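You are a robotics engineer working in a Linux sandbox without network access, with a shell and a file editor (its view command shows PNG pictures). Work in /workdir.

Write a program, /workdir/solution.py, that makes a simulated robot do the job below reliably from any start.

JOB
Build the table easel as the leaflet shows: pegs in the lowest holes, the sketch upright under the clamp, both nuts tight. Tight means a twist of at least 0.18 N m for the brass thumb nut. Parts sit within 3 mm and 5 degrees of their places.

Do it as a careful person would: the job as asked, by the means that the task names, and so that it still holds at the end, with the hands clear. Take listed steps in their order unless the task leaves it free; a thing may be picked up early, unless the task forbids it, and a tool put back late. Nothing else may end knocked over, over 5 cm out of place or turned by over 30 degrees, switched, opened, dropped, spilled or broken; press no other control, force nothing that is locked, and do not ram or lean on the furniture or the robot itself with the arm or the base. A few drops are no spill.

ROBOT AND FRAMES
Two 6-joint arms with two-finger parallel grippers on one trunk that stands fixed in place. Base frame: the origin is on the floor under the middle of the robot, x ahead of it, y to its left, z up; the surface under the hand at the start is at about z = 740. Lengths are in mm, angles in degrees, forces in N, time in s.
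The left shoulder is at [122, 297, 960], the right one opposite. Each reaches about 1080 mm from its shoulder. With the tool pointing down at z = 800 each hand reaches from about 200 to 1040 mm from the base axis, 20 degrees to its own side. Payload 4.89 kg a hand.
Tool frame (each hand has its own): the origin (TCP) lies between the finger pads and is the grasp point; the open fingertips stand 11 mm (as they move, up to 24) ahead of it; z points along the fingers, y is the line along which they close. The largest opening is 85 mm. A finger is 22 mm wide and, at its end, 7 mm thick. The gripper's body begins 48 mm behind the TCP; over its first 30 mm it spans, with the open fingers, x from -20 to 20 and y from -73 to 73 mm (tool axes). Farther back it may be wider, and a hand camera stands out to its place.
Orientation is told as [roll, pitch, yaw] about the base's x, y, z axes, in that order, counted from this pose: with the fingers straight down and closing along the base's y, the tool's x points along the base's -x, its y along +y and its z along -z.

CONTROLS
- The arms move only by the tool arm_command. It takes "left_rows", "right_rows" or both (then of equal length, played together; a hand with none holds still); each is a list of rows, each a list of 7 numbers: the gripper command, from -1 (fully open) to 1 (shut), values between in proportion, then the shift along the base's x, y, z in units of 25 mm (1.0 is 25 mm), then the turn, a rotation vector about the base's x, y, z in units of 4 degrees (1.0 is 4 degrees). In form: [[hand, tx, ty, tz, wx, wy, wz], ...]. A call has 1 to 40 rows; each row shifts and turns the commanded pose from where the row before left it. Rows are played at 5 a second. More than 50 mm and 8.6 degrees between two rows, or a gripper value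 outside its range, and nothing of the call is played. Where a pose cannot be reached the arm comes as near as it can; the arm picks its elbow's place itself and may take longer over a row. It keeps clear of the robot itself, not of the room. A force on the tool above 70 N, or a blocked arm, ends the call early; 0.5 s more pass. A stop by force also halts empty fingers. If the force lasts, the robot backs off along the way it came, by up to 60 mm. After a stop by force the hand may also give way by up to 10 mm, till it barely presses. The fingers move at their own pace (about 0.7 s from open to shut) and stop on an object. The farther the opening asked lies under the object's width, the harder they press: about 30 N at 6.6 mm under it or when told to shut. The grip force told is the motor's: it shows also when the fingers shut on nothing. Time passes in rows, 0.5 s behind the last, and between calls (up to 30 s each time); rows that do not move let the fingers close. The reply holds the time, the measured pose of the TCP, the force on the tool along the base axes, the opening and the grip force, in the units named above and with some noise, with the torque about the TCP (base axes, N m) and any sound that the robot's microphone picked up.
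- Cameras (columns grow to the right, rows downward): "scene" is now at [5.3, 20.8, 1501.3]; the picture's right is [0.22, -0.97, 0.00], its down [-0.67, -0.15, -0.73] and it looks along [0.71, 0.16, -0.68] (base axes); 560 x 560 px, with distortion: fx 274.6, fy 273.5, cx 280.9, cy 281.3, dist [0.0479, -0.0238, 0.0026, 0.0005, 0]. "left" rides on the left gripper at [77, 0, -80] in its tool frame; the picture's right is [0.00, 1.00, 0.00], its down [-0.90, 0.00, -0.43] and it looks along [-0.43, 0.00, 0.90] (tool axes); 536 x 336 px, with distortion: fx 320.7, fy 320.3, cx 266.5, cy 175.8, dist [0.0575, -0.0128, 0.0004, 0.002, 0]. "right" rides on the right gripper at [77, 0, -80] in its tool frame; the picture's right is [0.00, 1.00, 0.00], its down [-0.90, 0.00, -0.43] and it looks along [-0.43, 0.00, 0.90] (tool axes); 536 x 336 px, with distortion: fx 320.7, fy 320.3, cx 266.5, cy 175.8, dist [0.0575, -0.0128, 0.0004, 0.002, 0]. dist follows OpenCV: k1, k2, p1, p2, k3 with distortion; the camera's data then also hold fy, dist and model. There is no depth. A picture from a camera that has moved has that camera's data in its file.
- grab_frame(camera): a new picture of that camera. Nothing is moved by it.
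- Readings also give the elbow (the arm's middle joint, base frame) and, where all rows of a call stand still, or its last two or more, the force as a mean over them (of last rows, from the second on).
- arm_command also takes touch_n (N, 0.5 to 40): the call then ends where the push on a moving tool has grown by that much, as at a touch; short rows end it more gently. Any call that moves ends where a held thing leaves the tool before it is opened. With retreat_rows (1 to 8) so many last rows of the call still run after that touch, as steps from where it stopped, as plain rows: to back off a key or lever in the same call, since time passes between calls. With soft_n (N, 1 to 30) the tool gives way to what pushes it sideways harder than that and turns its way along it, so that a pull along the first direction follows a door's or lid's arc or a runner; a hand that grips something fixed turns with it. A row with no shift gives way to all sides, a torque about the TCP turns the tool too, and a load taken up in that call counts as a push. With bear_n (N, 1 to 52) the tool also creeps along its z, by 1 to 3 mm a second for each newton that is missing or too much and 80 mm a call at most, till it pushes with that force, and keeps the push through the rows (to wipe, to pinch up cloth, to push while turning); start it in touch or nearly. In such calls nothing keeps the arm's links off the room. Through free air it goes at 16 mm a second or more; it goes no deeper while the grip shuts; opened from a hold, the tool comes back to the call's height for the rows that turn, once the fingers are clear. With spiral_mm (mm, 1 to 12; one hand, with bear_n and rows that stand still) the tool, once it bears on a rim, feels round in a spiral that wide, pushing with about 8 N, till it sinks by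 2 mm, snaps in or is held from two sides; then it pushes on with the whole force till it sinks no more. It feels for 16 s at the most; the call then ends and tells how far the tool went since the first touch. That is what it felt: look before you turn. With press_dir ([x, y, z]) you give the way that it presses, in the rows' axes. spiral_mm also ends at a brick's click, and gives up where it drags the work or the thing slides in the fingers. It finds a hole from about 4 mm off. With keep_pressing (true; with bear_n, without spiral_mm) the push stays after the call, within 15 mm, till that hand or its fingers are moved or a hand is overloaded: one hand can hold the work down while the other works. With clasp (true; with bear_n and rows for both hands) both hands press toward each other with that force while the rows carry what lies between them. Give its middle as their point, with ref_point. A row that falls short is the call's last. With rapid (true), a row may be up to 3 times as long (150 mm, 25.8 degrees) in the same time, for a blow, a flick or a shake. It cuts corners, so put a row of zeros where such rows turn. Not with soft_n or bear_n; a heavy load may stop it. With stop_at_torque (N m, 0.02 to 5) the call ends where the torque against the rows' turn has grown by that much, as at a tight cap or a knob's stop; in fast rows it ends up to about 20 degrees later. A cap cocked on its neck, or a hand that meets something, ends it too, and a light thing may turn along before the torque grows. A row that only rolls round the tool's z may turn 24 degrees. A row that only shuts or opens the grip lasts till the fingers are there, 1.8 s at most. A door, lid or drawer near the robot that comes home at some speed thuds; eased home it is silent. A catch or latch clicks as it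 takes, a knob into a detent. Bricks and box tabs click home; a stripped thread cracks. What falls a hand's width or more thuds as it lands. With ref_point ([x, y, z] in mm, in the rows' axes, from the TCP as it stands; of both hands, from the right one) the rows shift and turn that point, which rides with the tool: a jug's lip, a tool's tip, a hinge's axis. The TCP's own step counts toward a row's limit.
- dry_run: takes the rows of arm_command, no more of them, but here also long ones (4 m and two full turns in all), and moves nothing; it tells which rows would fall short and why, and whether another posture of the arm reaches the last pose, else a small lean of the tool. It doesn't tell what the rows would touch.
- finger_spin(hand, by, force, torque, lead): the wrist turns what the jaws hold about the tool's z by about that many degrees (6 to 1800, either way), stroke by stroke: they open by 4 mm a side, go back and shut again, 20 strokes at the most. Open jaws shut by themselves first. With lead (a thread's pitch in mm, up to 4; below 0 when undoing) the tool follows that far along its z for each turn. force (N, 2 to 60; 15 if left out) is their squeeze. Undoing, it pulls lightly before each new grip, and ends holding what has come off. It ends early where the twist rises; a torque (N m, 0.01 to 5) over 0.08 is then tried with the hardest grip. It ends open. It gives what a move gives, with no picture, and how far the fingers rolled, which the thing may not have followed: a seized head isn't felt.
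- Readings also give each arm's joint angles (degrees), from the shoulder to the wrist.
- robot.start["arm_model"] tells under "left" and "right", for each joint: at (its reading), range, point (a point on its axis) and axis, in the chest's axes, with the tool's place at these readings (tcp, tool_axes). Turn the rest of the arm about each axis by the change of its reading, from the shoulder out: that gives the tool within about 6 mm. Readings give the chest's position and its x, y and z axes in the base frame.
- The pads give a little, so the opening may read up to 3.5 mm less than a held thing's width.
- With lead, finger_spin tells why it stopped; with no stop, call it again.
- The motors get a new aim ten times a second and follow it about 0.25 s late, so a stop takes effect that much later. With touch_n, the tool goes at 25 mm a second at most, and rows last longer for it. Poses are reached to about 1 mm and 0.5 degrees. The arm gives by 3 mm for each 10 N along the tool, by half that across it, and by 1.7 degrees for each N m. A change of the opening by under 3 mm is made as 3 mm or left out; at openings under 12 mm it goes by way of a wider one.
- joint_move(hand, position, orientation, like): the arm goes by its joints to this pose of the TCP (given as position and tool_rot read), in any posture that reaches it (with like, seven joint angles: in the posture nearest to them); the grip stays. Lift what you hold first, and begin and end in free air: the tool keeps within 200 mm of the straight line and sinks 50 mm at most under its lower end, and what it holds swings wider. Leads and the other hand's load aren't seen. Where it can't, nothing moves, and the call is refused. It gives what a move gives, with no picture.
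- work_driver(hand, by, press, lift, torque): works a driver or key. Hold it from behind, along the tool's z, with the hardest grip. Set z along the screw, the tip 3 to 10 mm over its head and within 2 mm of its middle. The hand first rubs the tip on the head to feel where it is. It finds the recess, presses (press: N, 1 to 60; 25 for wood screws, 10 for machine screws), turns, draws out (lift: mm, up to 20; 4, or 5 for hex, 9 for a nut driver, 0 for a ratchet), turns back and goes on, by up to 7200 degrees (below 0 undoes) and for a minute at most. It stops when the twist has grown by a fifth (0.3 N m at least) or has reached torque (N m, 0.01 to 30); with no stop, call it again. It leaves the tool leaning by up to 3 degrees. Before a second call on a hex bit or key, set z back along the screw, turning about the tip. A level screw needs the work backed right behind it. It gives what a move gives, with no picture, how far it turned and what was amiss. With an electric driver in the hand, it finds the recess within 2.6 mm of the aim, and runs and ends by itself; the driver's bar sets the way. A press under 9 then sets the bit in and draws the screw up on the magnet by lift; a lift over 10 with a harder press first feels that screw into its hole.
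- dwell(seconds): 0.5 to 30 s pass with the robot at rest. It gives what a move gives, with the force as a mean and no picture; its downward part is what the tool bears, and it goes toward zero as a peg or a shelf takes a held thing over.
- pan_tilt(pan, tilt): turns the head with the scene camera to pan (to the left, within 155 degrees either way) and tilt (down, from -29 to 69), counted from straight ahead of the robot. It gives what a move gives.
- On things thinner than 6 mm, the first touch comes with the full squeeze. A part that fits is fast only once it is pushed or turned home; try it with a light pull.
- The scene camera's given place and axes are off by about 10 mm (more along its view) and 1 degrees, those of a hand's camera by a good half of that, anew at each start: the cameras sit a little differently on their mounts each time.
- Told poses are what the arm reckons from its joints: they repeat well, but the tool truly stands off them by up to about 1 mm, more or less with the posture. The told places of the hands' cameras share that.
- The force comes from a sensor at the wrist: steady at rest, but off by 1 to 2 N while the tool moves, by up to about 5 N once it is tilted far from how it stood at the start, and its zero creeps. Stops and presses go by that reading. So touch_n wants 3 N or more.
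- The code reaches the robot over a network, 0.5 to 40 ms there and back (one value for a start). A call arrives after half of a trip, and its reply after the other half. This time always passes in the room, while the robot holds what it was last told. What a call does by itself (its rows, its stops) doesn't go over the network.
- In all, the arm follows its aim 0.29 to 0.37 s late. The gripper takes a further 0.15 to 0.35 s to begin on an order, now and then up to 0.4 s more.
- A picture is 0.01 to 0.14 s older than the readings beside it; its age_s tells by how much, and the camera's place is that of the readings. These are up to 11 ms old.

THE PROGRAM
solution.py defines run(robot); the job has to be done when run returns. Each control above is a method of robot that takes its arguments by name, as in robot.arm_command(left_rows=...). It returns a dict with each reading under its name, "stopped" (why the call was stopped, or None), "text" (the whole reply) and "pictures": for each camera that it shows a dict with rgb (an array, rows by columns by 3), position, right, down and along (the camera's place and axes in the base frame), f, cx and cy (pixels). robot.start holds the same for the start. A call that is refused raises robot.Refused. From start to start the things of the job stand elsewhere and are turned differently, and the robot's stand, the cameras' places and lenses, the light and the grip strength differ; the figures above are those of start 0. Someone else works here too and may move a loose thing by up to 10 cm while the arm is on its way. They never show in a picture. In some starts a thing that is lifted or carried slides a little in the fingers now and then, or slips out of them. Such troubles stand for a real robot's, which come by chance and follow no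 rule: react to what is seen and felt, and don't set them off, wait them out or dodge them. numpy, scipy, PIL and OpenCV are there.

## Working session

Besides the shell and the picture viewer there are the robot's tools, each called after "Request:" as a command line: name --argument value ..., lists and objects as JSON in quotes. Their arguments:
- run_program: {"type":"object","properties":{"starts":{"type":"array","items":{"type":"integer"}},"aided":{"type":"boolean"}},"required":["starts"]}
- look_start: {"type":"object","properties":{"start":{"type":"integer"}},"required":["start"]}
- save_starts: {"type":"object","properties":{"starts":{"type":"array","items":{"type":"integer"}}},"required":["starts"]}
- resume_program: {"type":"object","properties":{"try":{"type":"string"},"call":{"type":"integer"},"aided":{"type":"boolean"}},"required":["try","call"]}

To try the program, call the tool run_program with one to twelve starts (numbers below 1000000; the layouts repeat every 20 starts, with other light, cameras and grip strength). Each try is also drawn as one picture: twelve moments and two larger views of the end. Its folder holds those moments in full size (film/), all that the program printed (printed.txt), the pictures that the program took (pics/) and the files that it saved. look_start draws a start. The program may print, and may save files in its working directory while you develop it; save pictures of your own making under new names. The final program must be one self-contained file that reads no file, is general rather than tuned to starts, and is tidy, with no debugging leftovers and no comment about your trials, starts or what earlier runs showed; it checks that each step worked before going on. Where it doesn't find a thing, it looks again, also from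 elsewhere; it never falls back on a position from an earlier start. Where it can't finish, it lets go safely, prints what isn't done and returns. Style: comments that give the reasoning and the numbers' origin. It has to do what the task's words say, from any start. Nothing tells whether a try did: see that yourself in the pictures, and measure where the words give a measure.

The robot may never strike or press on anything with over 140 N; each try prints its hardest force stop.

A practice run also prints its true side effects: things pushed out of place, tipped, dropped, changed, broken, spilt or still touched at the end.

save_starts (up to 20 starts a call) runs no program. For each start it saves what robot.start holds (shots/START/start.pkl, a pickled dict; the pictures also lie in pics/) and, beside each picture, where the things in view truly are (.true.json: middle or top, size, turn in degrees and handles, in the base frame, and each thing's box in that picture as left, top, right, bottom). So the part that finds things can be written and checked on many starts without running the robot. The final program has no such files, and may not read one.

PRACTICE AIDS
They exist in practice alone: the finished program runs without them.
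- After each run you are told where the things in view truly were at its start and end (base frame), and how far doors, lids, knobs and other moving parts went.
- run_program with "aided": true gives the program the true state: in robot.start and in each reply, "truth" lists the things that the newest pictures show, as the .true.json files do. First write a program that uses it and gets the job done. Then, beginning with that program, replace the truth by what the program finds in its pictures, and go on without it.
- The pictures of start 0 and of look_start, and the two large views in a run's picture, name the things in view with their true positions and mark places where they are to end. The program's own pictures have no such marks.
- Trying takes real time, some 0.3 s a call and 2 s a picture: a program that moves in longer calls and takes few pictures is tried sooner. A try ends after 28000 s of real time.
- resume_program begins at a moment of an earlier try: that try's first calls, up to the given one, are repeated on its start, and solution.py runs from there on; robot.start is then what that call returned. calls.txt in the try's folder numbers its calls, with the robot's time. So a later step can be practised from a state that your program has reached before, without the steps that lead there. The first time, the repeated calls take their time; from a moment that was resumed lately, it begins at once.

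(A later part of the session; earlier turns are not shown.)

```bash
cd /workdir; cp dev/final_074.py solution.py; cut -c1-200 runs/080_start229/log.txt | grep -v "in hand"; cut -c1-200 runs/081_start227/log.txt | grep -v "arrived\|seat\|found\|^ *[0-9.]*      \|mate\|stud alone" | head -70
```

```text
 757.0   arrived 0.03 0.37
 757.0   loose [ 1.36 -1.39  0.  ] 0.85 0.84
 757.0   easel [ 0.16  0.07  0.61 -0.   -0.    0.04] 0.67
 757.0   mate [-0.18 -0.1  -0.01  0.1  -0.69  0.  ] 0.56 top [-2.77 -0.49 -0.03]
 759.1   mate [-0.28  0.08 -0.02 -0.59  0.71  0.  ] 0.84 top [-0.35  1.82 -0.04]
 761.6   mate [ 0.01 -0.02  0.1   0.01  0.01 -0.  ] 0.74 top [-0.33  1.74  0.06]
 763.6   loose [ 1.45 -0.8  -0.  ] 0.91 0.90
 763.6   SLID
 763.6   mate [ 0.02 -0.39 -0.01 -0.09  0.02 -0.  ] 0.76 top [-0.24  1.7   0.05]
 769.9      [-0.48 -0.39 12.62  0.01 -0.23  0.14] [0. 0. 0.] [0. 0. 0.] 19.60
 770.9      [-0.41  0.27 10.31  0.01 -0.23  0.14] [-0.13 -0.06 -0.01] [ 0.01 -0.02  0.01] 19.60
 771.8      [-0.34 -0.34  8.35  0.01 -0.23  0.14] [0.19 0.22 0.15] [-0.06  0.04  0.04] 19.60
 772.7      [-0.23 -0.04  8.31  0.01 -0.23  0.14] [-0.04  0.03  6.94] [-0.12  0.03  0.04] 19.60
 773.6   tip 8.31
 778.0      [ 0.26 -0.68 10.85  0.01 -0.23  0.14] [0. 0. 0.] [0. 0. 0.] 19.60
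 778.9      [ 0.24 -0.06  8.93  0.01 -0.23  0.14] [-0.28  0.02  0.41] [ 0.01 -0.07 -0.  ] 19.60
 779.8      [ 0.32 -0.42  5.7   0.01 -0.23  0.14] [-0.38 -0.36  0.85] [ 0.08 -0.08 -0.03] 19.60
 780.8      [ 0.06 -0.02  2.93 -0.08 -0.23  0.18] [-0.44  0.16  0.54] [-0.02 -0.09  0.01] 19.60
 781.7      [ 0.05 -0.45  2.22  0.1  -0.23  0.1 ] [-0.87 -0.18  5.16] [ 0.03 -0.14 -0.01] 19.60
 781.7   landed 2.22 6.81
 785.6   result washer [ 0.3   0.37 -1.18  0.03  0.01  0.  ] 0.91 1 [0.91, 0.86, 0.74]
 785.6 truth [('brass washer', [662.0, 199.0, 1005.0], 11), ('brass washer', [634.0, -114.0, 769.0], 0)]
 994.1   result nut [ 0.97  1.88 -1.18  0.05  0.23  0.  ] 0.33 1 [0.33, 0.29, 0.24]
1005.2   result nut [ 1.81  2.04 -2.26  0.08  0.08  0.  ] 0.34 5 [0.34, 0.31, 0.23]
1005.2 TROUBLE no nut is in sight 
1059.1   hunt nut 0.68 [ 639.15 -237.37  746.75] 5
1059.1     close 0.79 [ 638.79 -237.59  752.85] tilt 141.45
1059.1 == checkpoint 15
1059.1 take nut right merit -10.0 cost 10.0 opening 48
1069.0 sight nut [-0.39 -0.15  0.2   0.    0.   -0.58] 0.89
1072.1   down [-0.45 -0.26 -0.48  0.13  0.12  0.14] [ 0.6  1.1 -0.1] None 
1073.9   shut [-0.35 -0.26 -0.49  0.13  0.02  0.12] 26.40 45.10 [0.6  0.91 0.  ]
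1077.7   in hand [ 0.56  0.2   0.02 -0.    0.    0.  ] 0.77
1077.7   loose [0.47 0.11 0.  ] 0.79 0.78
1080.4    # right ['stopped in row 10 (right hand): TOUCH'] [-2.   2.7 -1.8] 26.40
1080.4   set down [0.19 0.4  9.52] [-2.4  2.6 -0.3] stopped in row 10 (right hand): the force on the tool changed by as much as was asked; the commanded pose now lies on the row's line, as far along a
1081.8 TROUBLE the nut met something on the way down 
1084.1   in hand [ 0.51  0.06  0.01 -0.    0.    0.  ] 0.86
1090.9    # right ['stopped in row 32 (right hand): TOUCH'] [ 0.2  0.4 -0.6] 26.40
1090.9   set down [ 0.42 -0.47 -0.21] [0.2 0.8 0.5] stopped in row 32 (right hand): the force on the tool changed by as much as was asked; the commanded pose now lies on the row's line, as far along a
1145.2   hunt nut 0.66 [ 638.96 -237.15  746.75] 5
1145.2     close 0.76 [ 638.44 -238.23  752.56] tilt 140.82
1145.2 == checkpoint 115
1145.2 take nut right merit -14.0 cost 10.0 opening 48
1155.8 sight nut [ 0.11 -0.28  0.19  0.   -0.   -0.49] 0.84
1158.7   down [-0.44  0.5  -0.41  0.14  0.04  0.15] [ 0.1  1.1 -0.3] None 
1160.5   shut [-0.45  0.41 -0.52  0.14 -0.06  0.14] 26.00 44.90 [ 0.2   1.22 -0.13]
1164.3   in hand [ 0.24  0.21 -0.01  0.    0.    0.  ] 0.77
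1164.3   loose [ 0.56 -0.37  0.  ] 0.81 0.80
1166.9    # right ['stopped in row 9 (right hand): TOUCH'] [-1.9  2.4 -2.1] 26.00
1166.9   set down [ 0.93  0.41 10.8 ] [-1.7  2.4 -1.6] stopped in row 9 (right hand): the force on the tool changed by as much as was asked; the commanded pose now lies on the row's line, as far along
1168.3 TROUBLE the nut met something on the way down 
1170.5   in hand [ 0.19  0.03 -0.02 -0.    0.    0.  ] 0.82
1177.6    # right ['stopped in row 32 (right hand): TOUCH'] [ 0.5  0.6 -0.7] 26.00
1177.6   set down [-0.13  0.34  0.03] [0.5 0.9 0. ] stopped in row 32 (right hand): the force on the tool changed by as much as was asked; the commanded pose now lies on the row's line, as far along a
1235.2   hunt nut 0.66 [ 638.1  -237.83  746.75] 5
1235.2     close 0.75 [ 638.14 -238.18  752.74] tilt 140.58
1235.2 == checkpoint 215
1235.2 take nut right merit -10.0 cost 10.0 opening 48
1245.5 sight nut [ 0.02  0.12  0.19 -0.   -0.    0.47] 0.78
1248.4   down [0.06 0.29 0.06 0.28 0.28 0.05] [-0.5  0.8 -0.4] None 
1250.2   shut [ 0.05  0.29 -0.04  0.28  0.18  0.06] 26.80 44.80 [-0.43  0.63 -0.32]
1254.0   in hand [ 0.01  0.05 -0.03  0.    0.   -0.01] 0.77
1254.0   loose [ 0.68 -0.87  0.59] 0.81 0.80
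1256.7    # right ['stopped in row 10 (right hand): TOUCH'] [-2.6  2.3 -2.4] 26.80
1256.7   set down [-0.14 -0.15  9.04] [-2.9  2.8 -0.3] stopped in row 10 (right hand): the force on the tool changed by as much as was asked; the commanded pose now lies on the row's line, as far alon
1258.2 TROUBLE the nut met something on the way down 
1260.5   in hand [-0.03 -0.03 -0.03  0.    0.   -0.01] 0.84
1267.5    # right ['stopped in row 32 (right hand): TOUCH'] [-0.3  0.3 -0.8] 26.80
1267.5   set down [ 0.5  -0.54  0.25] [-0.6  0.9 -0.1] stopped in row 32 (right hand): the force on the tool changed by as much as was asked; the commanded pose now lies on the row's line, as far alon
1324.6   hunt nut 0.69 [ 638.17 -238.1   746.75] 5
1324.6     close 0.79 [ 638.21 -238.2   752.67] tilt 141.92
1324.6 == checkpoint 315
1324.6 take nut right merit -19.0 cost 10.0 opening 40
1335.9 sight nut [ 0.07 -0.28  0.29  0.    0.   -1.45] 0.88
1338.7   down [-0.5  -0.21 -0.62 -0.08  0.01  0.09] [1.3 2.6 1. ] None 
1340.5   shut [-0.55 -0.12 -0.8  -0.08  0.01  0.09] 26.80 44.30 [1.14 2.81 1.49]
1344.7   in hand [-0.    0.11 -0.05  0.    0.   -0.  ] 0.79
1344.7   loose [ 0.94 -0.9   0.75] 0.85 0.83
1347.5    # right ['stopped in row 10 (right hand): TOUCH'] [-2.8  2.8 -1.9] 26.80
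1347.5   set down [-0.34  0.61  9.67] [-1.9  2.9 -1.5] stopped in row 10 (right hand): the force on the tool changed by as much as was asked; the commanded pose now lies on the row's line, as far alon
1348.9 TROUBLE the nut met something on the way down 
1351.6   in hand [-0.08  0.01 -0.04  0.    0.   -0.  ] 0.84
1358.7    # right ['stopped in row 33 (right hand): TOUCH'] [1.4 2.  0.3] 26.80
1358.7   set down [ 0.32 -0.68  0.08] [1.4 2.2 0.5] stopped in row 33 (right hand): the force on the tool changed by as much as was asked; the commanded pose now lies on the row's line, as far along a
1413.4   hunt nut 0.68 [ 638.31 -237.61  746.75] 5
1413.4     close 0.84 [ 637.93 -238.7   752.42] tilt 145.57
1413.4 == checkpoint 415
1413.4 take nut right merit -21.4 cost 10.0 opening 48
1423.3 sight nut [-0.25 -0.04  0.24 -0.    0.    0.66] 0.87
1426.1   down [-0.13  0.52 -0.71  0.02  0.07 -0.04] [-1.3  0.7 -0.7] None 
1427.9   shut [-0.15  0.5  -0.81  0.02 -0.02 -0.02] 26.80 44.30 [-1.12  0.71 -0.73]
```

```bash
cd /workdir/dev; ls; wc -l p*.py; cat build.py; cat z_two2.py; ls ../runs/081_start227 | head -50
```

```text
bak_054
bak_074
bak_e48
build.py
e40.py
e41.py
e42.py
e43.py
e44.py
e45.py
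e46.py
e47.py
e48.py
e49.py
e50.py
e51.py
e52.py
ed.py
endcheck.py
final_048.py
final_054.py
final_074.py
fixL.pkl
geo.py
lay0.pkl
lay1.pkl
lay10.pkl
lay11.pkl
lay12.pkl
lay13.pkl
lay14.pkl
lay15.pkl
lay16.pkl
lay17.pkl
lay18.pkl
lay19.pkl
lay2.pkl
lay3.pkl
lay4.pkl
lay5.pkl
lay6.pkl
lay7.pkl
lay8.pkl
lay9.pkl
layouts.py
lg.sh
lib0.py
lp.py
m1.py
m2.py
m3.py
m4.py
m5.py
meas.py
mont.py
offline.py
p1_geometry.py
p2_shapes.py
p3_parts.py
p4_fit.py
p5_arm.py
p6_room.py
p7_sight.py
p8_hands.py
p9_job.py
probe_canvas.py
probe_hold.py
probe_release.py
probe_release2.py
probe_release3.py
probe_spin.py
probe_twist.py
sm.sh
t_133.py
t_133b.py
t_145.py
t_152.py
t_166.py
t_176.py
t_227.py
t_229.py
t_229b.py
t_67.py
t_70.py
t_70b.py
t_71.py
t_72.py
t_72b.py
t_72c.py
t_75.py
t_89.py
t_89b.py
t_89c.py
t_90.py
t_bad.py
t_body.py
t_body2.py
t_br.py
t_brass.py
t_cal.py
t_cal2.py
t_cal3.py
t_can.py
t_cmp.py
t_col.py
t_cup.py
t_cup2.py
t_cup3.py
t_cv.py
t_cv2.py
t_dbg.py
t_find.py
t_hand.py
t_hunt.py
t_ik.py
t_inhand.py
t_inhand2.py
t_lab.py
t_lab2.py
t_lies.py
t_list.py
t_loc.py
t_looks.py
t_mc.py
t_mc2.py
t_mc3.py
t_mc4.py
t_mc5.py
t_nudge.py
t_pads.py
t_pads2.py
t_pads3.py
t_peg.py
t_plan.py
t_plan65.py
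t_q.py
t_reach.py
t_slack.py
t_st.py
t_stud.py
t_stud2.py
t_studs.py
t_survey.py
t_turn.py
t_up69.py
vw.py
x1.py
x2.py
x3.py
x4.py
x5.py
x_common.py
x_dev.py
y1.py
y2.py
z_229.py
z_absent.py
z_body.py
z_catch.py
z_cup.py
z_drop.py
z_force.py
z_jolt.py
z_skim.py
z_state.py
z_state2.py
z_torque.py
z_turn.py
z_two.py
z_two2.py
    97 p1_geometry.py
    99 p2_shapes.py
   165 p3_parts.py
   151 p4_fit.py
   221 p5_arm.py
   220 p6_room.py
   265 p7_sight.py
   331 p8_hands.py
   898 p9_job.py
     7 probe_canvas.py
    20 probe_hold.py
    14 probe_release.py
    12 probe_release2.py
    14 probe_release3.py
    10 probe_spin.py
    14 probe_twist.py
  2538 total
# build.py [final] [strict] [stop=N] [resume=TRY:STEP] [extra files]
import sys,glob,pickle,base64
src=''.join(open(p).read() for p in sorted(glob.glob('/workdir/dev/p[0-9]*_*.py')))
args=sys.argv[1:]; kv=dict(a.split('=') for a in args if '=' in a)
if 'final' in args: src=''.join(l for l in src.splitlines(True) if not l.rstrip().endswith('#DEV'))
else:
    res=None
    if 'resume' in kv:
        t,k=kv['resume'].split(':'); raw=open(f'/workdir/runs/{t}/state_{int(k):02d}.pkl','rb').read(); res=base64.b64encode(raw).decode()
        tm=pickle.loads(raw)['time']; calls=[l.split() for l in open(f'/workdir/runs/{t}/calls.txt')]
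        print('resume at call',[c for c in calls if abs(float(c[1])-tm)<.16],tm)
    src+='\n\n'+open('/workdir/dev/x_dev.py').read()+f'\nSTRICT={"strict" in args}\nSTOP={kv.get("stop",99)}\nRESUME={res!r}\n'
    for e in args:
        if e.endswith('.py'): src+='\n\n'+open('/workdir/dev/'+e).read()
open('/workdir/solution.py','w').write(src)
print(len(src.splitlines()),'lines')
whole=run
def run(robot):
    if robot.start['time_s']>900: return whole(robot)
    job=Job(robot); DEV['W']=job
    job.base=Thing('base',shift(614.82,119.26,739.62)@rz(-70.47)); job.base.place=shift(); job.things=[job.base]; job.table=739.62
    for kind,place in STEPS[:8]:
        t=Thing(kind,job.base.pose@place); t.place=EASEL@inv(FEET)@place if kind=='upright' else place; t.pose=job.base.pose@t.place; job.things.append(t)
    a=job.arms[0]; a.mount=CAMERA@twist([0.84,-0.74,-8.26,-0.39,-0.16,0.75]); a.opening=0
    grip=[x for x in grips('washer') if x.cost==2][0]; place=STEPS[8][1]
    way=max(likenesses('washer'),key=lambda w:-gap(shift(),turn(rotvec_of(inv(job.base.pose@place@w@grip.tool)@a.pose)))[1])
    t=Thing('washer',shift()); job.things.append(t); a.load=t; a.gripped=t.held=inv(grip.tool); a.hold=Hold(0,a,grip,43,place@way,shift())
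    job.seat(a)
    log('truth',[(t['name'],t['centre'],t['tilt']) for t in robot.grab_frame(camera='left').get('truth',[]) if 'washer' in t['name']])
calls.txt
film
film.png
log.txt
pics
printed.txt
s001_done_nut.jpg
s002_done_nut.jpg
s003_done_nut.jpg
s004_done_nut.jpg
s005_done_nut.jpg
s006_trouble.jpg
s007_hunt_nut.jpg
s008_sight_nut.jpg
s009_trouble.jpg
s010_hunt_nut.jpg
s011_sight_nut.jpg
s012_trouble.jpg
s013_hunt_nut.jpg
s014_sight_nut.jpg
s015_trouble.jpg
s016_hunt_nut.jpg
s017_sight_nut.jpg
s018_trouble.jpg
s019_hunt_nut.jpg
s020_sight_nut.jpg
s021_trouble.jpg
solution.py
state_115.pkl
state_15.pkl
state_215.pkl
state_315.pkl
state_415.pkl
v001.pkl
v002.pkl
v003.pkl
v004.pkl
v005.pkl
v006.pkl
v007.pkl
v008.pkl
v009.pkl
v010.pkl
v011.pkl
v012.pkl
v013.pkl
v014.pkl
v015.pkl
v016.pkl
v017.pkl
```

```bash
cd /workdir/dev; cat p8_hands.py
```

```text
# ---------------------------------------------------------------------------
# Taking things and setting them down.
# ---------------------------------------------------------------------------
HOVER = 55.0        # the hand stops this high over a grip, where its camera sees the thing
ENOUGH, AMPLE = 4.0, 14.0       # clearances: the least that is taken, and the most that counts
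LAST_RESORT = 20.0  # grips of this cost are less firm, and are only offered after a mishap


class Grip:
    """The tool's pose in a thing's frame.

    The fingers come down the floor's z and close along its y; their lowest corner ends at
    its origin. lean tips the hand about the closing line, above 0 with the camera up. cant
    tips it sideways, which gains 4 mm of reach a degree, but may leave the thing askew
    between the pads. cost says how much less the grip is liked, in mm of clearance.
    A grip that skims goes on down until the fingers touch what the thing lies on.
    """

    def __init__(self, floor, width, lean, cant, cost, skims=False):
        lean_lift, cant_lift = np.abs(np.sin(np.radians([lean, cant]))) * [11, width / 2 + 12]
        tips = floor @ shift(0, 0, lean_lift + cant_lift)
        hand = DOWN @ ry(lean) @ shift(0, 0, -tip_reach(width))
        self.tool, self.entry = tips @ hand, tips @ rx(cant) @ hand
        self.width, self.cost, self.skims = width, cost, skims
        self.builds = cost < 10 and not cant    # the others only serve to lay a thing elsewhere


def all_round(step):
    return [rz(a) for a in range(0, 360, step)]


@functools.lru_cache(maxsize=None)
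def grips(kind):
    """The fingertips stay 1.5 mm over what a thing lies on."""
    def plain(floor, width, cost=0, cants=(0, -8, 8), leans=(0, -18, 18, -35, 35)):
        return [(floor @ way, width, lean, cant, cost + abs(lean) / 8 + abs(cant) / 2)
                for way in all_round(180) for lean in leans for cant in cants]

    def along_post(z, half):
        return shift(0, half - 1.5, z) @ rx(90) @ rz(90)

    def aslant(z, width, angle, aside, depth):
        """At an angle to a round thing's axis, so that it can be given a quarter turn."""
        return [(shift(0, 0, z) @ ry(side * angle) @ shift(side * aside, 0, -depth), width, 0, 0, 10)
                for side in (-1, 1)]

    def last_resorts(floor, length, width):
        """For a board that has fallen against something: by its middle or an end, and also 4 mm
        less deep, as one finger would meet the table if the board leans."""
        spots = [(0, lean) for lean in (0, -25, 25)]
        spots += itertools.product((14 - length / 2, length / 2 - 14), (0, -25, 25, -45, 45))
        return [(floor @ way @ shift(x, 0, lift), width, lean, 0, LAST_RESORT + lift + abs(x) / 25)
                for way in all_round(180) for x, lean in spots for lift in (0, 4)]

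    def by_end(length, y, z, roll, width):
        """At 45 degrees on the end of a board that lies rolled so, to stand it on the other."""
        floor = shift(0, y, z) @ rx(-roll)
        return [(floor @ shift(side * (length / 2 - 14)) @ rz(90 - 90 * side * np.sign(lean)), width, lean, 0, 10)
                for side in (-1, 1) for lean in (-45, 45)] + last_resorts(floor, length, width)

    table = {
        "base": plain(SOCKETS @ shift(0, 0, -29), 38, cants=[0]),
        # The hand leans towards the stud, so that it is above the foot when the upright
        # stands, and the camera sees the foot. The less it leans, the lower it must hold.
        "upright": [(rz(a) @ along_post(z, half), width, lean, 0, cost)
                    for a, half, width in ((0, 8, 22), (90, 11, 16))
                    for z, lean, cost in ((96, 52, 0), (82, 40, 1), (70, 28, 3))]
        + [grip for floor, width in ((along_post(120, 8), 22), (rz(90) @ along_post(120, 11), 16))
           for grip in plain(floor, width, 10) + last_resorts(floor, 225, width)],
        # Leaning, the hand is above the peg's axis at the hole, with the camera looking down on it.
        "peg": [(shift(6, 0, 23), 13.8, -22, 0, 0), (shift(5, 0, 22), 13.8, -40, 0, 3),
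                (shift(0, 0, 24), 13.8, 0, 0, 10), (shift(-5, 0, 22), 13.8, 40, 0, 10)]
        # One that lies is taken by its head, or beside a wall by its two ends.
        + [(shift(5.6, 0, 29) @ ry(-90), 13.8, 50, 0, 4)] + plain(shift(5.4, 0, 32) @ ry(-90), 13.8, 10, [0])
        + [(shift(5.4, y, 24) @ ry(-90) @ rz(a), 47.7, lean, 0, 14)
           for y, lean in ((-6, 0), (6, 0), (0, -25), (0, 25)) for a in (-90, 90)],
        # The hand cannot pass between the uprights, so it holds the ledge outside them.
        "ledge": [(shift(86 * side, -9, 1.5) @ rz(90 - 90 * side * np.sign(lean)), 50, lean, 0, cost)
                  for side in (-1, 1) for lean, cost in ((48, 0), (58, 2), (-38, 4))] + plain(shift(0, -9, 1.5), 50, 10)
        + by_end(200, -9, 13, 180, 50) + by_end(200, -6, 6, 90, 12) + by_end(200, -12, 8.7, -90, 17.4)
        + last_resorts(shift(0, -9, 1.5), 200, 50),
        "canvas": plain(shift(0, 0, CANVAS[2] - 35), CANVAS[1], cants=[0]),
        "clamp": plain(shift(0, -9, -3.5), 50) + by_end(164, -9, -3.5, 0, 50)
        + by_end(164, -9, 10.5, 180, 50) + by_end(164, -6, 3.3, 90, 17.4) + by_end(164, -12, 3.3, -90, 17.4),
        "rail": plain(shift(0, 0, 1.5), 24) + by_end(170, 0, 1.5, 0, 24) + by_end(170, -9, 6, 90, 12),
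        # The fingers pass the washer on both sides of its ridge. Leaning, the pads take it
        # near their lower corners. On a flat top only the very corners get down to it.
        "washer": [(shift(0, 0, -3), 21, 0, 0, 0), (shift(-5, 0, -4), 21, 22, 0, 2), (shift(5, 0, -4), 21, -22, 0, 3),
                   (shift(-5.8, 0, 1.3), 21, 58, 0, 9, True)],
        # A nut that has rolled up to a wall is taken by its faces.
        "nut": [(shift(0, 0, 2), 26.5, 0, 0, 0), (shift(0, 0, 2), 26.5, 25, 0, 10)]
        + aslant(9.75, 26.5, 45, 0, 4) + aslant(9.75, 26.5, 135, 8, 2.5)
        + plain(shift(8, 0, 9.75) @ ry(-90), 26.5, 10, [0], (0, -20, 20))
        + [(shift(10, 0, 7.5) @ ry(-90) @ rz(a), 15, lean, 0, 14) for a in (-90, 90) for lean in (0, -15, 15)],
        "cup": [(shift(0, 0, 16), 47, lean, 0, abs(lean) / 3) for lean in (0, -15, 15)]
        + [grip for angle in (45, 68, 90, 112, 135) for grip in aslant(28, 47, angle, 0, 10)],
    }
    return [Grip(way @ floor, *rest) for floor, *rest in table[kind] for way in likenesses(kind)]


def likenesses(kind):
    """The turns after which a thing is as before."""
    return all_round(15 if kind == "washer" else 30 if kind in ROUND else 180 if kind in ("upright", "rail") else 360)


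def level(thing):
    """The thing's pose, turned level on the side that is lowest now."""
    ups = [(rest @ way)[2, :3] for rest in LOOKS[thing.kind][2] for way in likenesses(thing.kind)]
    return turn(swing(thing.pose[:3, :3] @ max(ups, key=lambda up: up @ thing.pose[2, :3]), Z)) @ thing.pose


def quarter_turns(kind, pose):
    """The rests that bring an overturned part nearer to upright. A round one goes by way
    of its side, and a board by way of an end, as a finger would otherwise get under it."""
    if kind not in ("nut", "cup", "ledge", "clamp", "rail") or pose[2, 2] > 0.7:
        return []
    if pose[2, 2] < -0.5 or (kind not in ROUND and abs(pose[2, 0]) < 0.7):
        return [ry(90) @ way for way in (likenesses(kind) if kind in ROUND else all_round(180))]
    return [shift()]


Hold = collections.namedtuple("Hold", "merit arm grip opening place source", defaults=[None] * 3)


class Hands(Room):
    def __init__(self, robot):
        super().__init__(robot)
        self.latest = None      # the kind of thing that a hand last went for
        self.doubted = set()    # kinds that a hand has had trouble with: they may lie any way
        self.tried = []         # the tool's poses in all grips so far; one that comes up again has failed

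    def park(self, arm):
        if gap(arm.aim, arm.rest)[0] > 20:
            self.travel(arm, arm.rest)

    def loose(self, kind=None):
        return [t for t in self.things if t.place is None and t.kind in ([kind] if kind else MOVABLE)]

    def holds(self, thing, pose, among=None, but=(), setting=False):
        """The ways to take a thing that rests at the pose, or for setting it down there, best
        first; among: only these ways. Wide fingers forgive more, narrow ones fit in gaps."""
        found, there = [], Thing(thing.kind, pose)
        if not setting and any(lies_on(t, there) for t in self.loose() if t is not thing and t not in but):
            return []
        # Fingers that are still round a thing after setting it down would take it along.
        least = there.outline()[:, 2].max() + 28 - HOVER if setting else 0
        offered = [g for g in grips(thing.kind) if g.cost < LAST_RESORT or thing.kind in self.doubted]
        for arm in self.arms:
            obstacles = self.obstacles(arm, [thing, *but], [self.other(arm).rest])
            choice = [Hold(-g.cost, arm, g) for g in offered] if among is None else among
            for hold in (h for h in choice if h.arm is arm):
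                poses = [moved(pose @ (hold.grip.tool if setting else hold.grip.entry), (0, 0, dz))
                         for dz in (0, 25, HOVER)]
                if poses[0][2, 2] > -0.4 or poses[0][2, 3] < least:
                    continue
                failures = sum(sum(gap(poses[0], T)) < 15 for T in self.tried if not setting)
                if failures > 1 or self.room_along(arm, poses[:1], obstacles, hold.grip.width, close=True) < ENOUGH:
                    continue
                options = []
                for spare, cost in [(9, 0)] if hold.grip.skims else [(22, 0), (14, 2), (9, 5)]:
                    width = hold.grip.width + spare
                    room = self.room_along(arm, poses, obstacles, width, close=True, enough=ENOUGH)
                    if room >= ENOUGH:
                        options.append((min(room, AMPLE) - cost + self.ease(arm, poses[2]), width))
                    if room == -np.inf or room >= AMPLE:
                        break
                if options:
                    merit, width = max(options)
                    merit += hold.merit - AMPLE - 4 * failures
                    found.append(hold._replace(merit=merit, opening=min(width, hold.opening or 85)))
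        return sorted(found, key=lambda hold: -hold.merit)

    @staticmethod
    def ease(arm, T):
        """0 for a pose well inside the joints' ranges and on the arm's own side, else less."""
        return min(arm.slack(arm.posture(T)[0]) - 30, 0) / 6 + min(arm.sign * T[1, 3], 0) / 100

    def free_spots(self, thing, keep_off=(), rests=None):
        """Poses in which the thing could be set down, as it lies or in the given rests, with
        25 mm of bare table round it; those in easy reach and near to it come first."""
        here = thing.middle()
        rests = [figure(thing.kind, rest)[0] for rest in rests or [level(thing)]]
        taken = [t.footprint() for t in self.things if t is not thing] + list(keep_off)
        grid = sorted(itertools.product(range(420, 860, 30), range(-540, 570, 30)),
                      key=lambda p: abs(p[0] - 600) + 0.3 * abs(abs(p[1]) - 250) + 0.3 * np.hypot(*(p - here[:2])))
        border = 90 if thing.kind in ROUND and abs(rests[0][2, 2]) < 0.5 else 10    # on its side, it may roll
        offered = collections.defaultdict(list)     # a spot next to one that was no use is no use either
        for (x, y), yaw in itertools.product(grid, (0, 180, 90, -90, 45, -45, 135, -135)):
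            if all(np.hypot(x - u, y - v) > 80 for u, v in offered[yaw]):
                spots = [shift(x, y, self.table) @ rz(yaw) @ rest for rest in rests]
                patch = Thing(thing.kind, spots[0]).footprint(25)
                if inset(self.top, cv2.boxPoints(patch)).min() > border and not any(overlap(patch, t) for t in taken):
                    offered[yaw].append((x, y))
                    yield from spots

    def shift_to(self, thing, spots, wanted=None):
        """Move a thing to the first of the spots that a hand can take it to, and where
        wanted(pose) holds. A round one that is turned over may drop its last 4 mm."""
        first = self.holds(thing, thing.pose)
        for spot in itertools.islice(spots if first else (), 400):
            drop = 4 * (thing.kind in ROUND and spot[2, :3] @ thing.pose[2, :3] < 0.7)
            holds = self.holds(thing, moved(spot, (0, 0, drop)), first, setting=True)
            if holds and (wanted is None or wanted(spot)):
                self.take(thing, holds[0])
                if not self.set_down(holds[0].arm, spot):
                    raise Trouble("the %s met something on the way down" % thing.kind)
                return True
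        return False

    def sight(self, arm, thing):
        """Find a resting thing exactly in a new picture. A search far round its outline finds
        one that has shifted, but may catch on what the cup mirrors; so a near one is made too."""
        view = arm.look()
        move, edges = max((fit([view], [thing], shift(*thing.middle()), CLOSE_UP, self.solids([thing]), reaches)
                           for reaches in ((14, 8, 4, 2.5), (4, 2.5))), key=lambda found: found[1])
        log("sight", thing.kind, untwist(inv(shift(*thing.middle())) @ move @ shift(*thing.middle())), edges)  #DEV
        shot("sight_" + thing.kind, view, [Thing(thing.kind, move @ thing.pose)], self.solids([thing]))  #DEV
        if edges < 0.5:
            raise Trouble("the %s is not where it was" % thing.kind)
        thing.pose = move @ thing.pose

    def take(self, thing, hold):
        arm, grip, self.latest = hold.arm, hold.grip, thing.kind
        log("take", thing.kind, arm.side, "merit %.1f cost %.1f opening %d" % (hold.merit, grip.cost, hold.opening))  #DEV
        self.tried.append(thing.pose @ grip.entry)
        self.park(self.other(arm))
        arm.opening = hold.opening
        self.travel(arm, moved(thing.pose @ grip.entry, (0, 0, HOVER)))
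        self.sight(arm, thing)
        target = thing.pose @ grip.entry
        arm.way_out = moved(target, (0, 0, HOVER))
        arm.play(between(arm.aim, moved(target, (0, 0, HOVER - 5))) + between(arm.way_out, target, 5)[1:], touch_n=5)
        if grip.skims and not arm.reply["stopped"]:
            arm.line(moved(target, (0, 0, -5)), 0.5, touch_n=3)
        log("  down", untwist(inv(target) @ arm.pose), arm.force, arm.reply["stopped"], extra(arm))  #DEV
        off = untwist(inv(target) @ arm.pose)
        if np.linalg.norm(off[:3]) > 3.5 + 3 * grip.skims:
            raise Trouble("the fingers met something on the way down to the " + thing.kind)
        # The full squeeze would shoot a washer out from between the pads' corners.
        arm.jaws(grip.width - 3 if grip.skims else 0)
        log("  shut", untwist(inv(target) @ arm.pose), arm.width, arm.squeeze, arm.force)  #DEV
        if not -3.5 < arm.width - grip.width < (0.8 if grip.builds else 2.5) or arm.squeeze < 8:
            arm.jaws(hold.opening)
            raise Trouble("the fingers did not close on the " + thing.kind)
        # The pads centre and square the thing; only a miss in their own plane remains.
        arm.gripped = thing.held = inv(grip.tool @ twist(off * [1, 0, 1, 0, 1, 0]))
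        arm.load, arm.hold = thing, hold._replace(source=thing.pose)
        if arm.line(arm.way_out, 12):
            raise Trouble("the %s did not come up" % thing.kind)
        arm.way_out = None

    def in_hand(self, arm, view):
        """Measure how the load lies between the pads, and return the share of its edges met.
        The camera sees the pads' plane edge-on, so it tells the load's tilt to 2 degrees only
        and its depth to 1.5 mm. The grip tells more, as the load rested level at a known
        height, unless the picture shows that it has slid."""
        thing = arm.load
        if arm.width < arm.hold.grip.width - 3.5 or arm.squeeze < 3:
            arm.lost = True
            raise Trouble("the %s has slipped out of the fingers" % thing.kind)
        screens = self.solids([thing])
        up = (arm.gripped @ inv(arm.hold.source))[:3, 2]
        pads = arm.pose @ shift(0, 0, 12) @ ry(np.degrees(np.arctan2(up[0], up[2])))
        gripped = arm.pose @ arm.gripped

        def trial(sigma, x=0, z=0, tilt=0):
            pose = pads @ shift(x, 0, z) @ ry(tilt) @ inv(pads) @ gripped
            move, edges = fit([view], [Thing(thing.kind, pose)], pads, sigma, screens, (12, 6, 3, 2.5))
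            return edges, move @ pose

        def likelihood(found):
            """A long slide or a tilt needs more proof than a short one, and one against gravity most."""
            move = found[1] @ inv(gripped)
            slide = apply(move, pads[:3, 3]) - pads[:3, 3]
            return found[0] - 0.005 * np.linalg.norm(slide) - 0.01 * gap(shift(), move)[1] \
                - 0.02 * max(min(slide[2], slide @ pads[:3, 2]), 0)

        edges, pose = trial((1.5, 0.3, 0.25, 0.1, 0.08, 0.2))
        log("  in hand", untwist(inv(pads) @ pose @ inv(gripped) @ pads), edges)  #DEV
        if edges < 0.8:
            starts = [(x, 0) for x in (-12, -6, 6, 12)] + [(0, z) for z in (-18, -12, -6, 0, 6)]
            found = [trial((3, 0.3, 3, 0.2, 0.1, 0.2), *start) for start in starts]
            # A peg and an upright point away from the camera, and the canvas shows one edge only.
            if thing.kind not in ("peg", "upright", "canvas"):
                found += [trial((3, 0.3, 3, 0.2, 3.7, 0.2), 0, z, tilt) for z in (-12, -6, 0) for tilt in (-8, 0, 8)]
            slid = max(found, key=likelihood)
            log("  loose", untwist(inv(pads) @ slid[1] @ inv(gripped) @ pads)[[0, 2, 4]], slid[0], likelihood(slid))  #DEV
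            if likelihood(slid) > max(edges + 0.12, 0.42):
                log("  SLID")  #DEV
                edges, pose = slid
                arm.gripped = inv(arm.pose) @ pose
        thing.held = inv(arm.pose) @ pose
        return edges

    def let_go(self, arm, way_out, spare=12):
        arm.jaws(arm.hold.grip.width + spare)
        self.solids()
        arm.load.held = None
        arm.load, arm.way_out = None, way_out
        arm.back_out()

    def set_down(self, arm, spot, doubt=False):
        """Lower the load until it touches; returns False, with the load still held, if that
        is too high. Where it is in doubt or not seen, it may hang up to 25 mm lower."""
        thing = arm.load
        self.travel(arm, moved(spot @ inv(thing.held), (0, 0, HOVER - 15)))
        early = 25 if self.in_hand(arm, arm.look()) < 0.3 or doubt else 6
        heights = [*range(32, early, -4), *range(early, -7, -1)]
        target = spot @ inv(thing.held)
        arm.way_out = moved(target, (0, 0, HOVER))
        arm.play(between(arm.aim, moved(target, (0, 0, 36)), 8) + [moved(target, (0, 0, dz)) for dz in heights],
                 touch_n=4)
        log("  set down", arm.pose[:3, 3] - target[:3, 3], arm.force, arm.reply["stopped"])  #DEV
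        if arm.pose[2, 3] > target[2, 3] + early:
            arm.back_out()
            return False
        self.let_go(arm, arm.way_out)
        thing.pose = spot
        return True


def overlap(a, b):
    return cv2.rotatedRectangleIntersection(a, b)[0] > 0


def lies_on(upper, lower):
    """Whether a part has fallen onto another. The thinnest boards' middles are then 12 mm apart."""
    return upper.kind in LIGHT and upper.middle()[2] > lower.middle()[2] + 6 \
        and overlap(upper.footprint(-3), lower.footprint())
```

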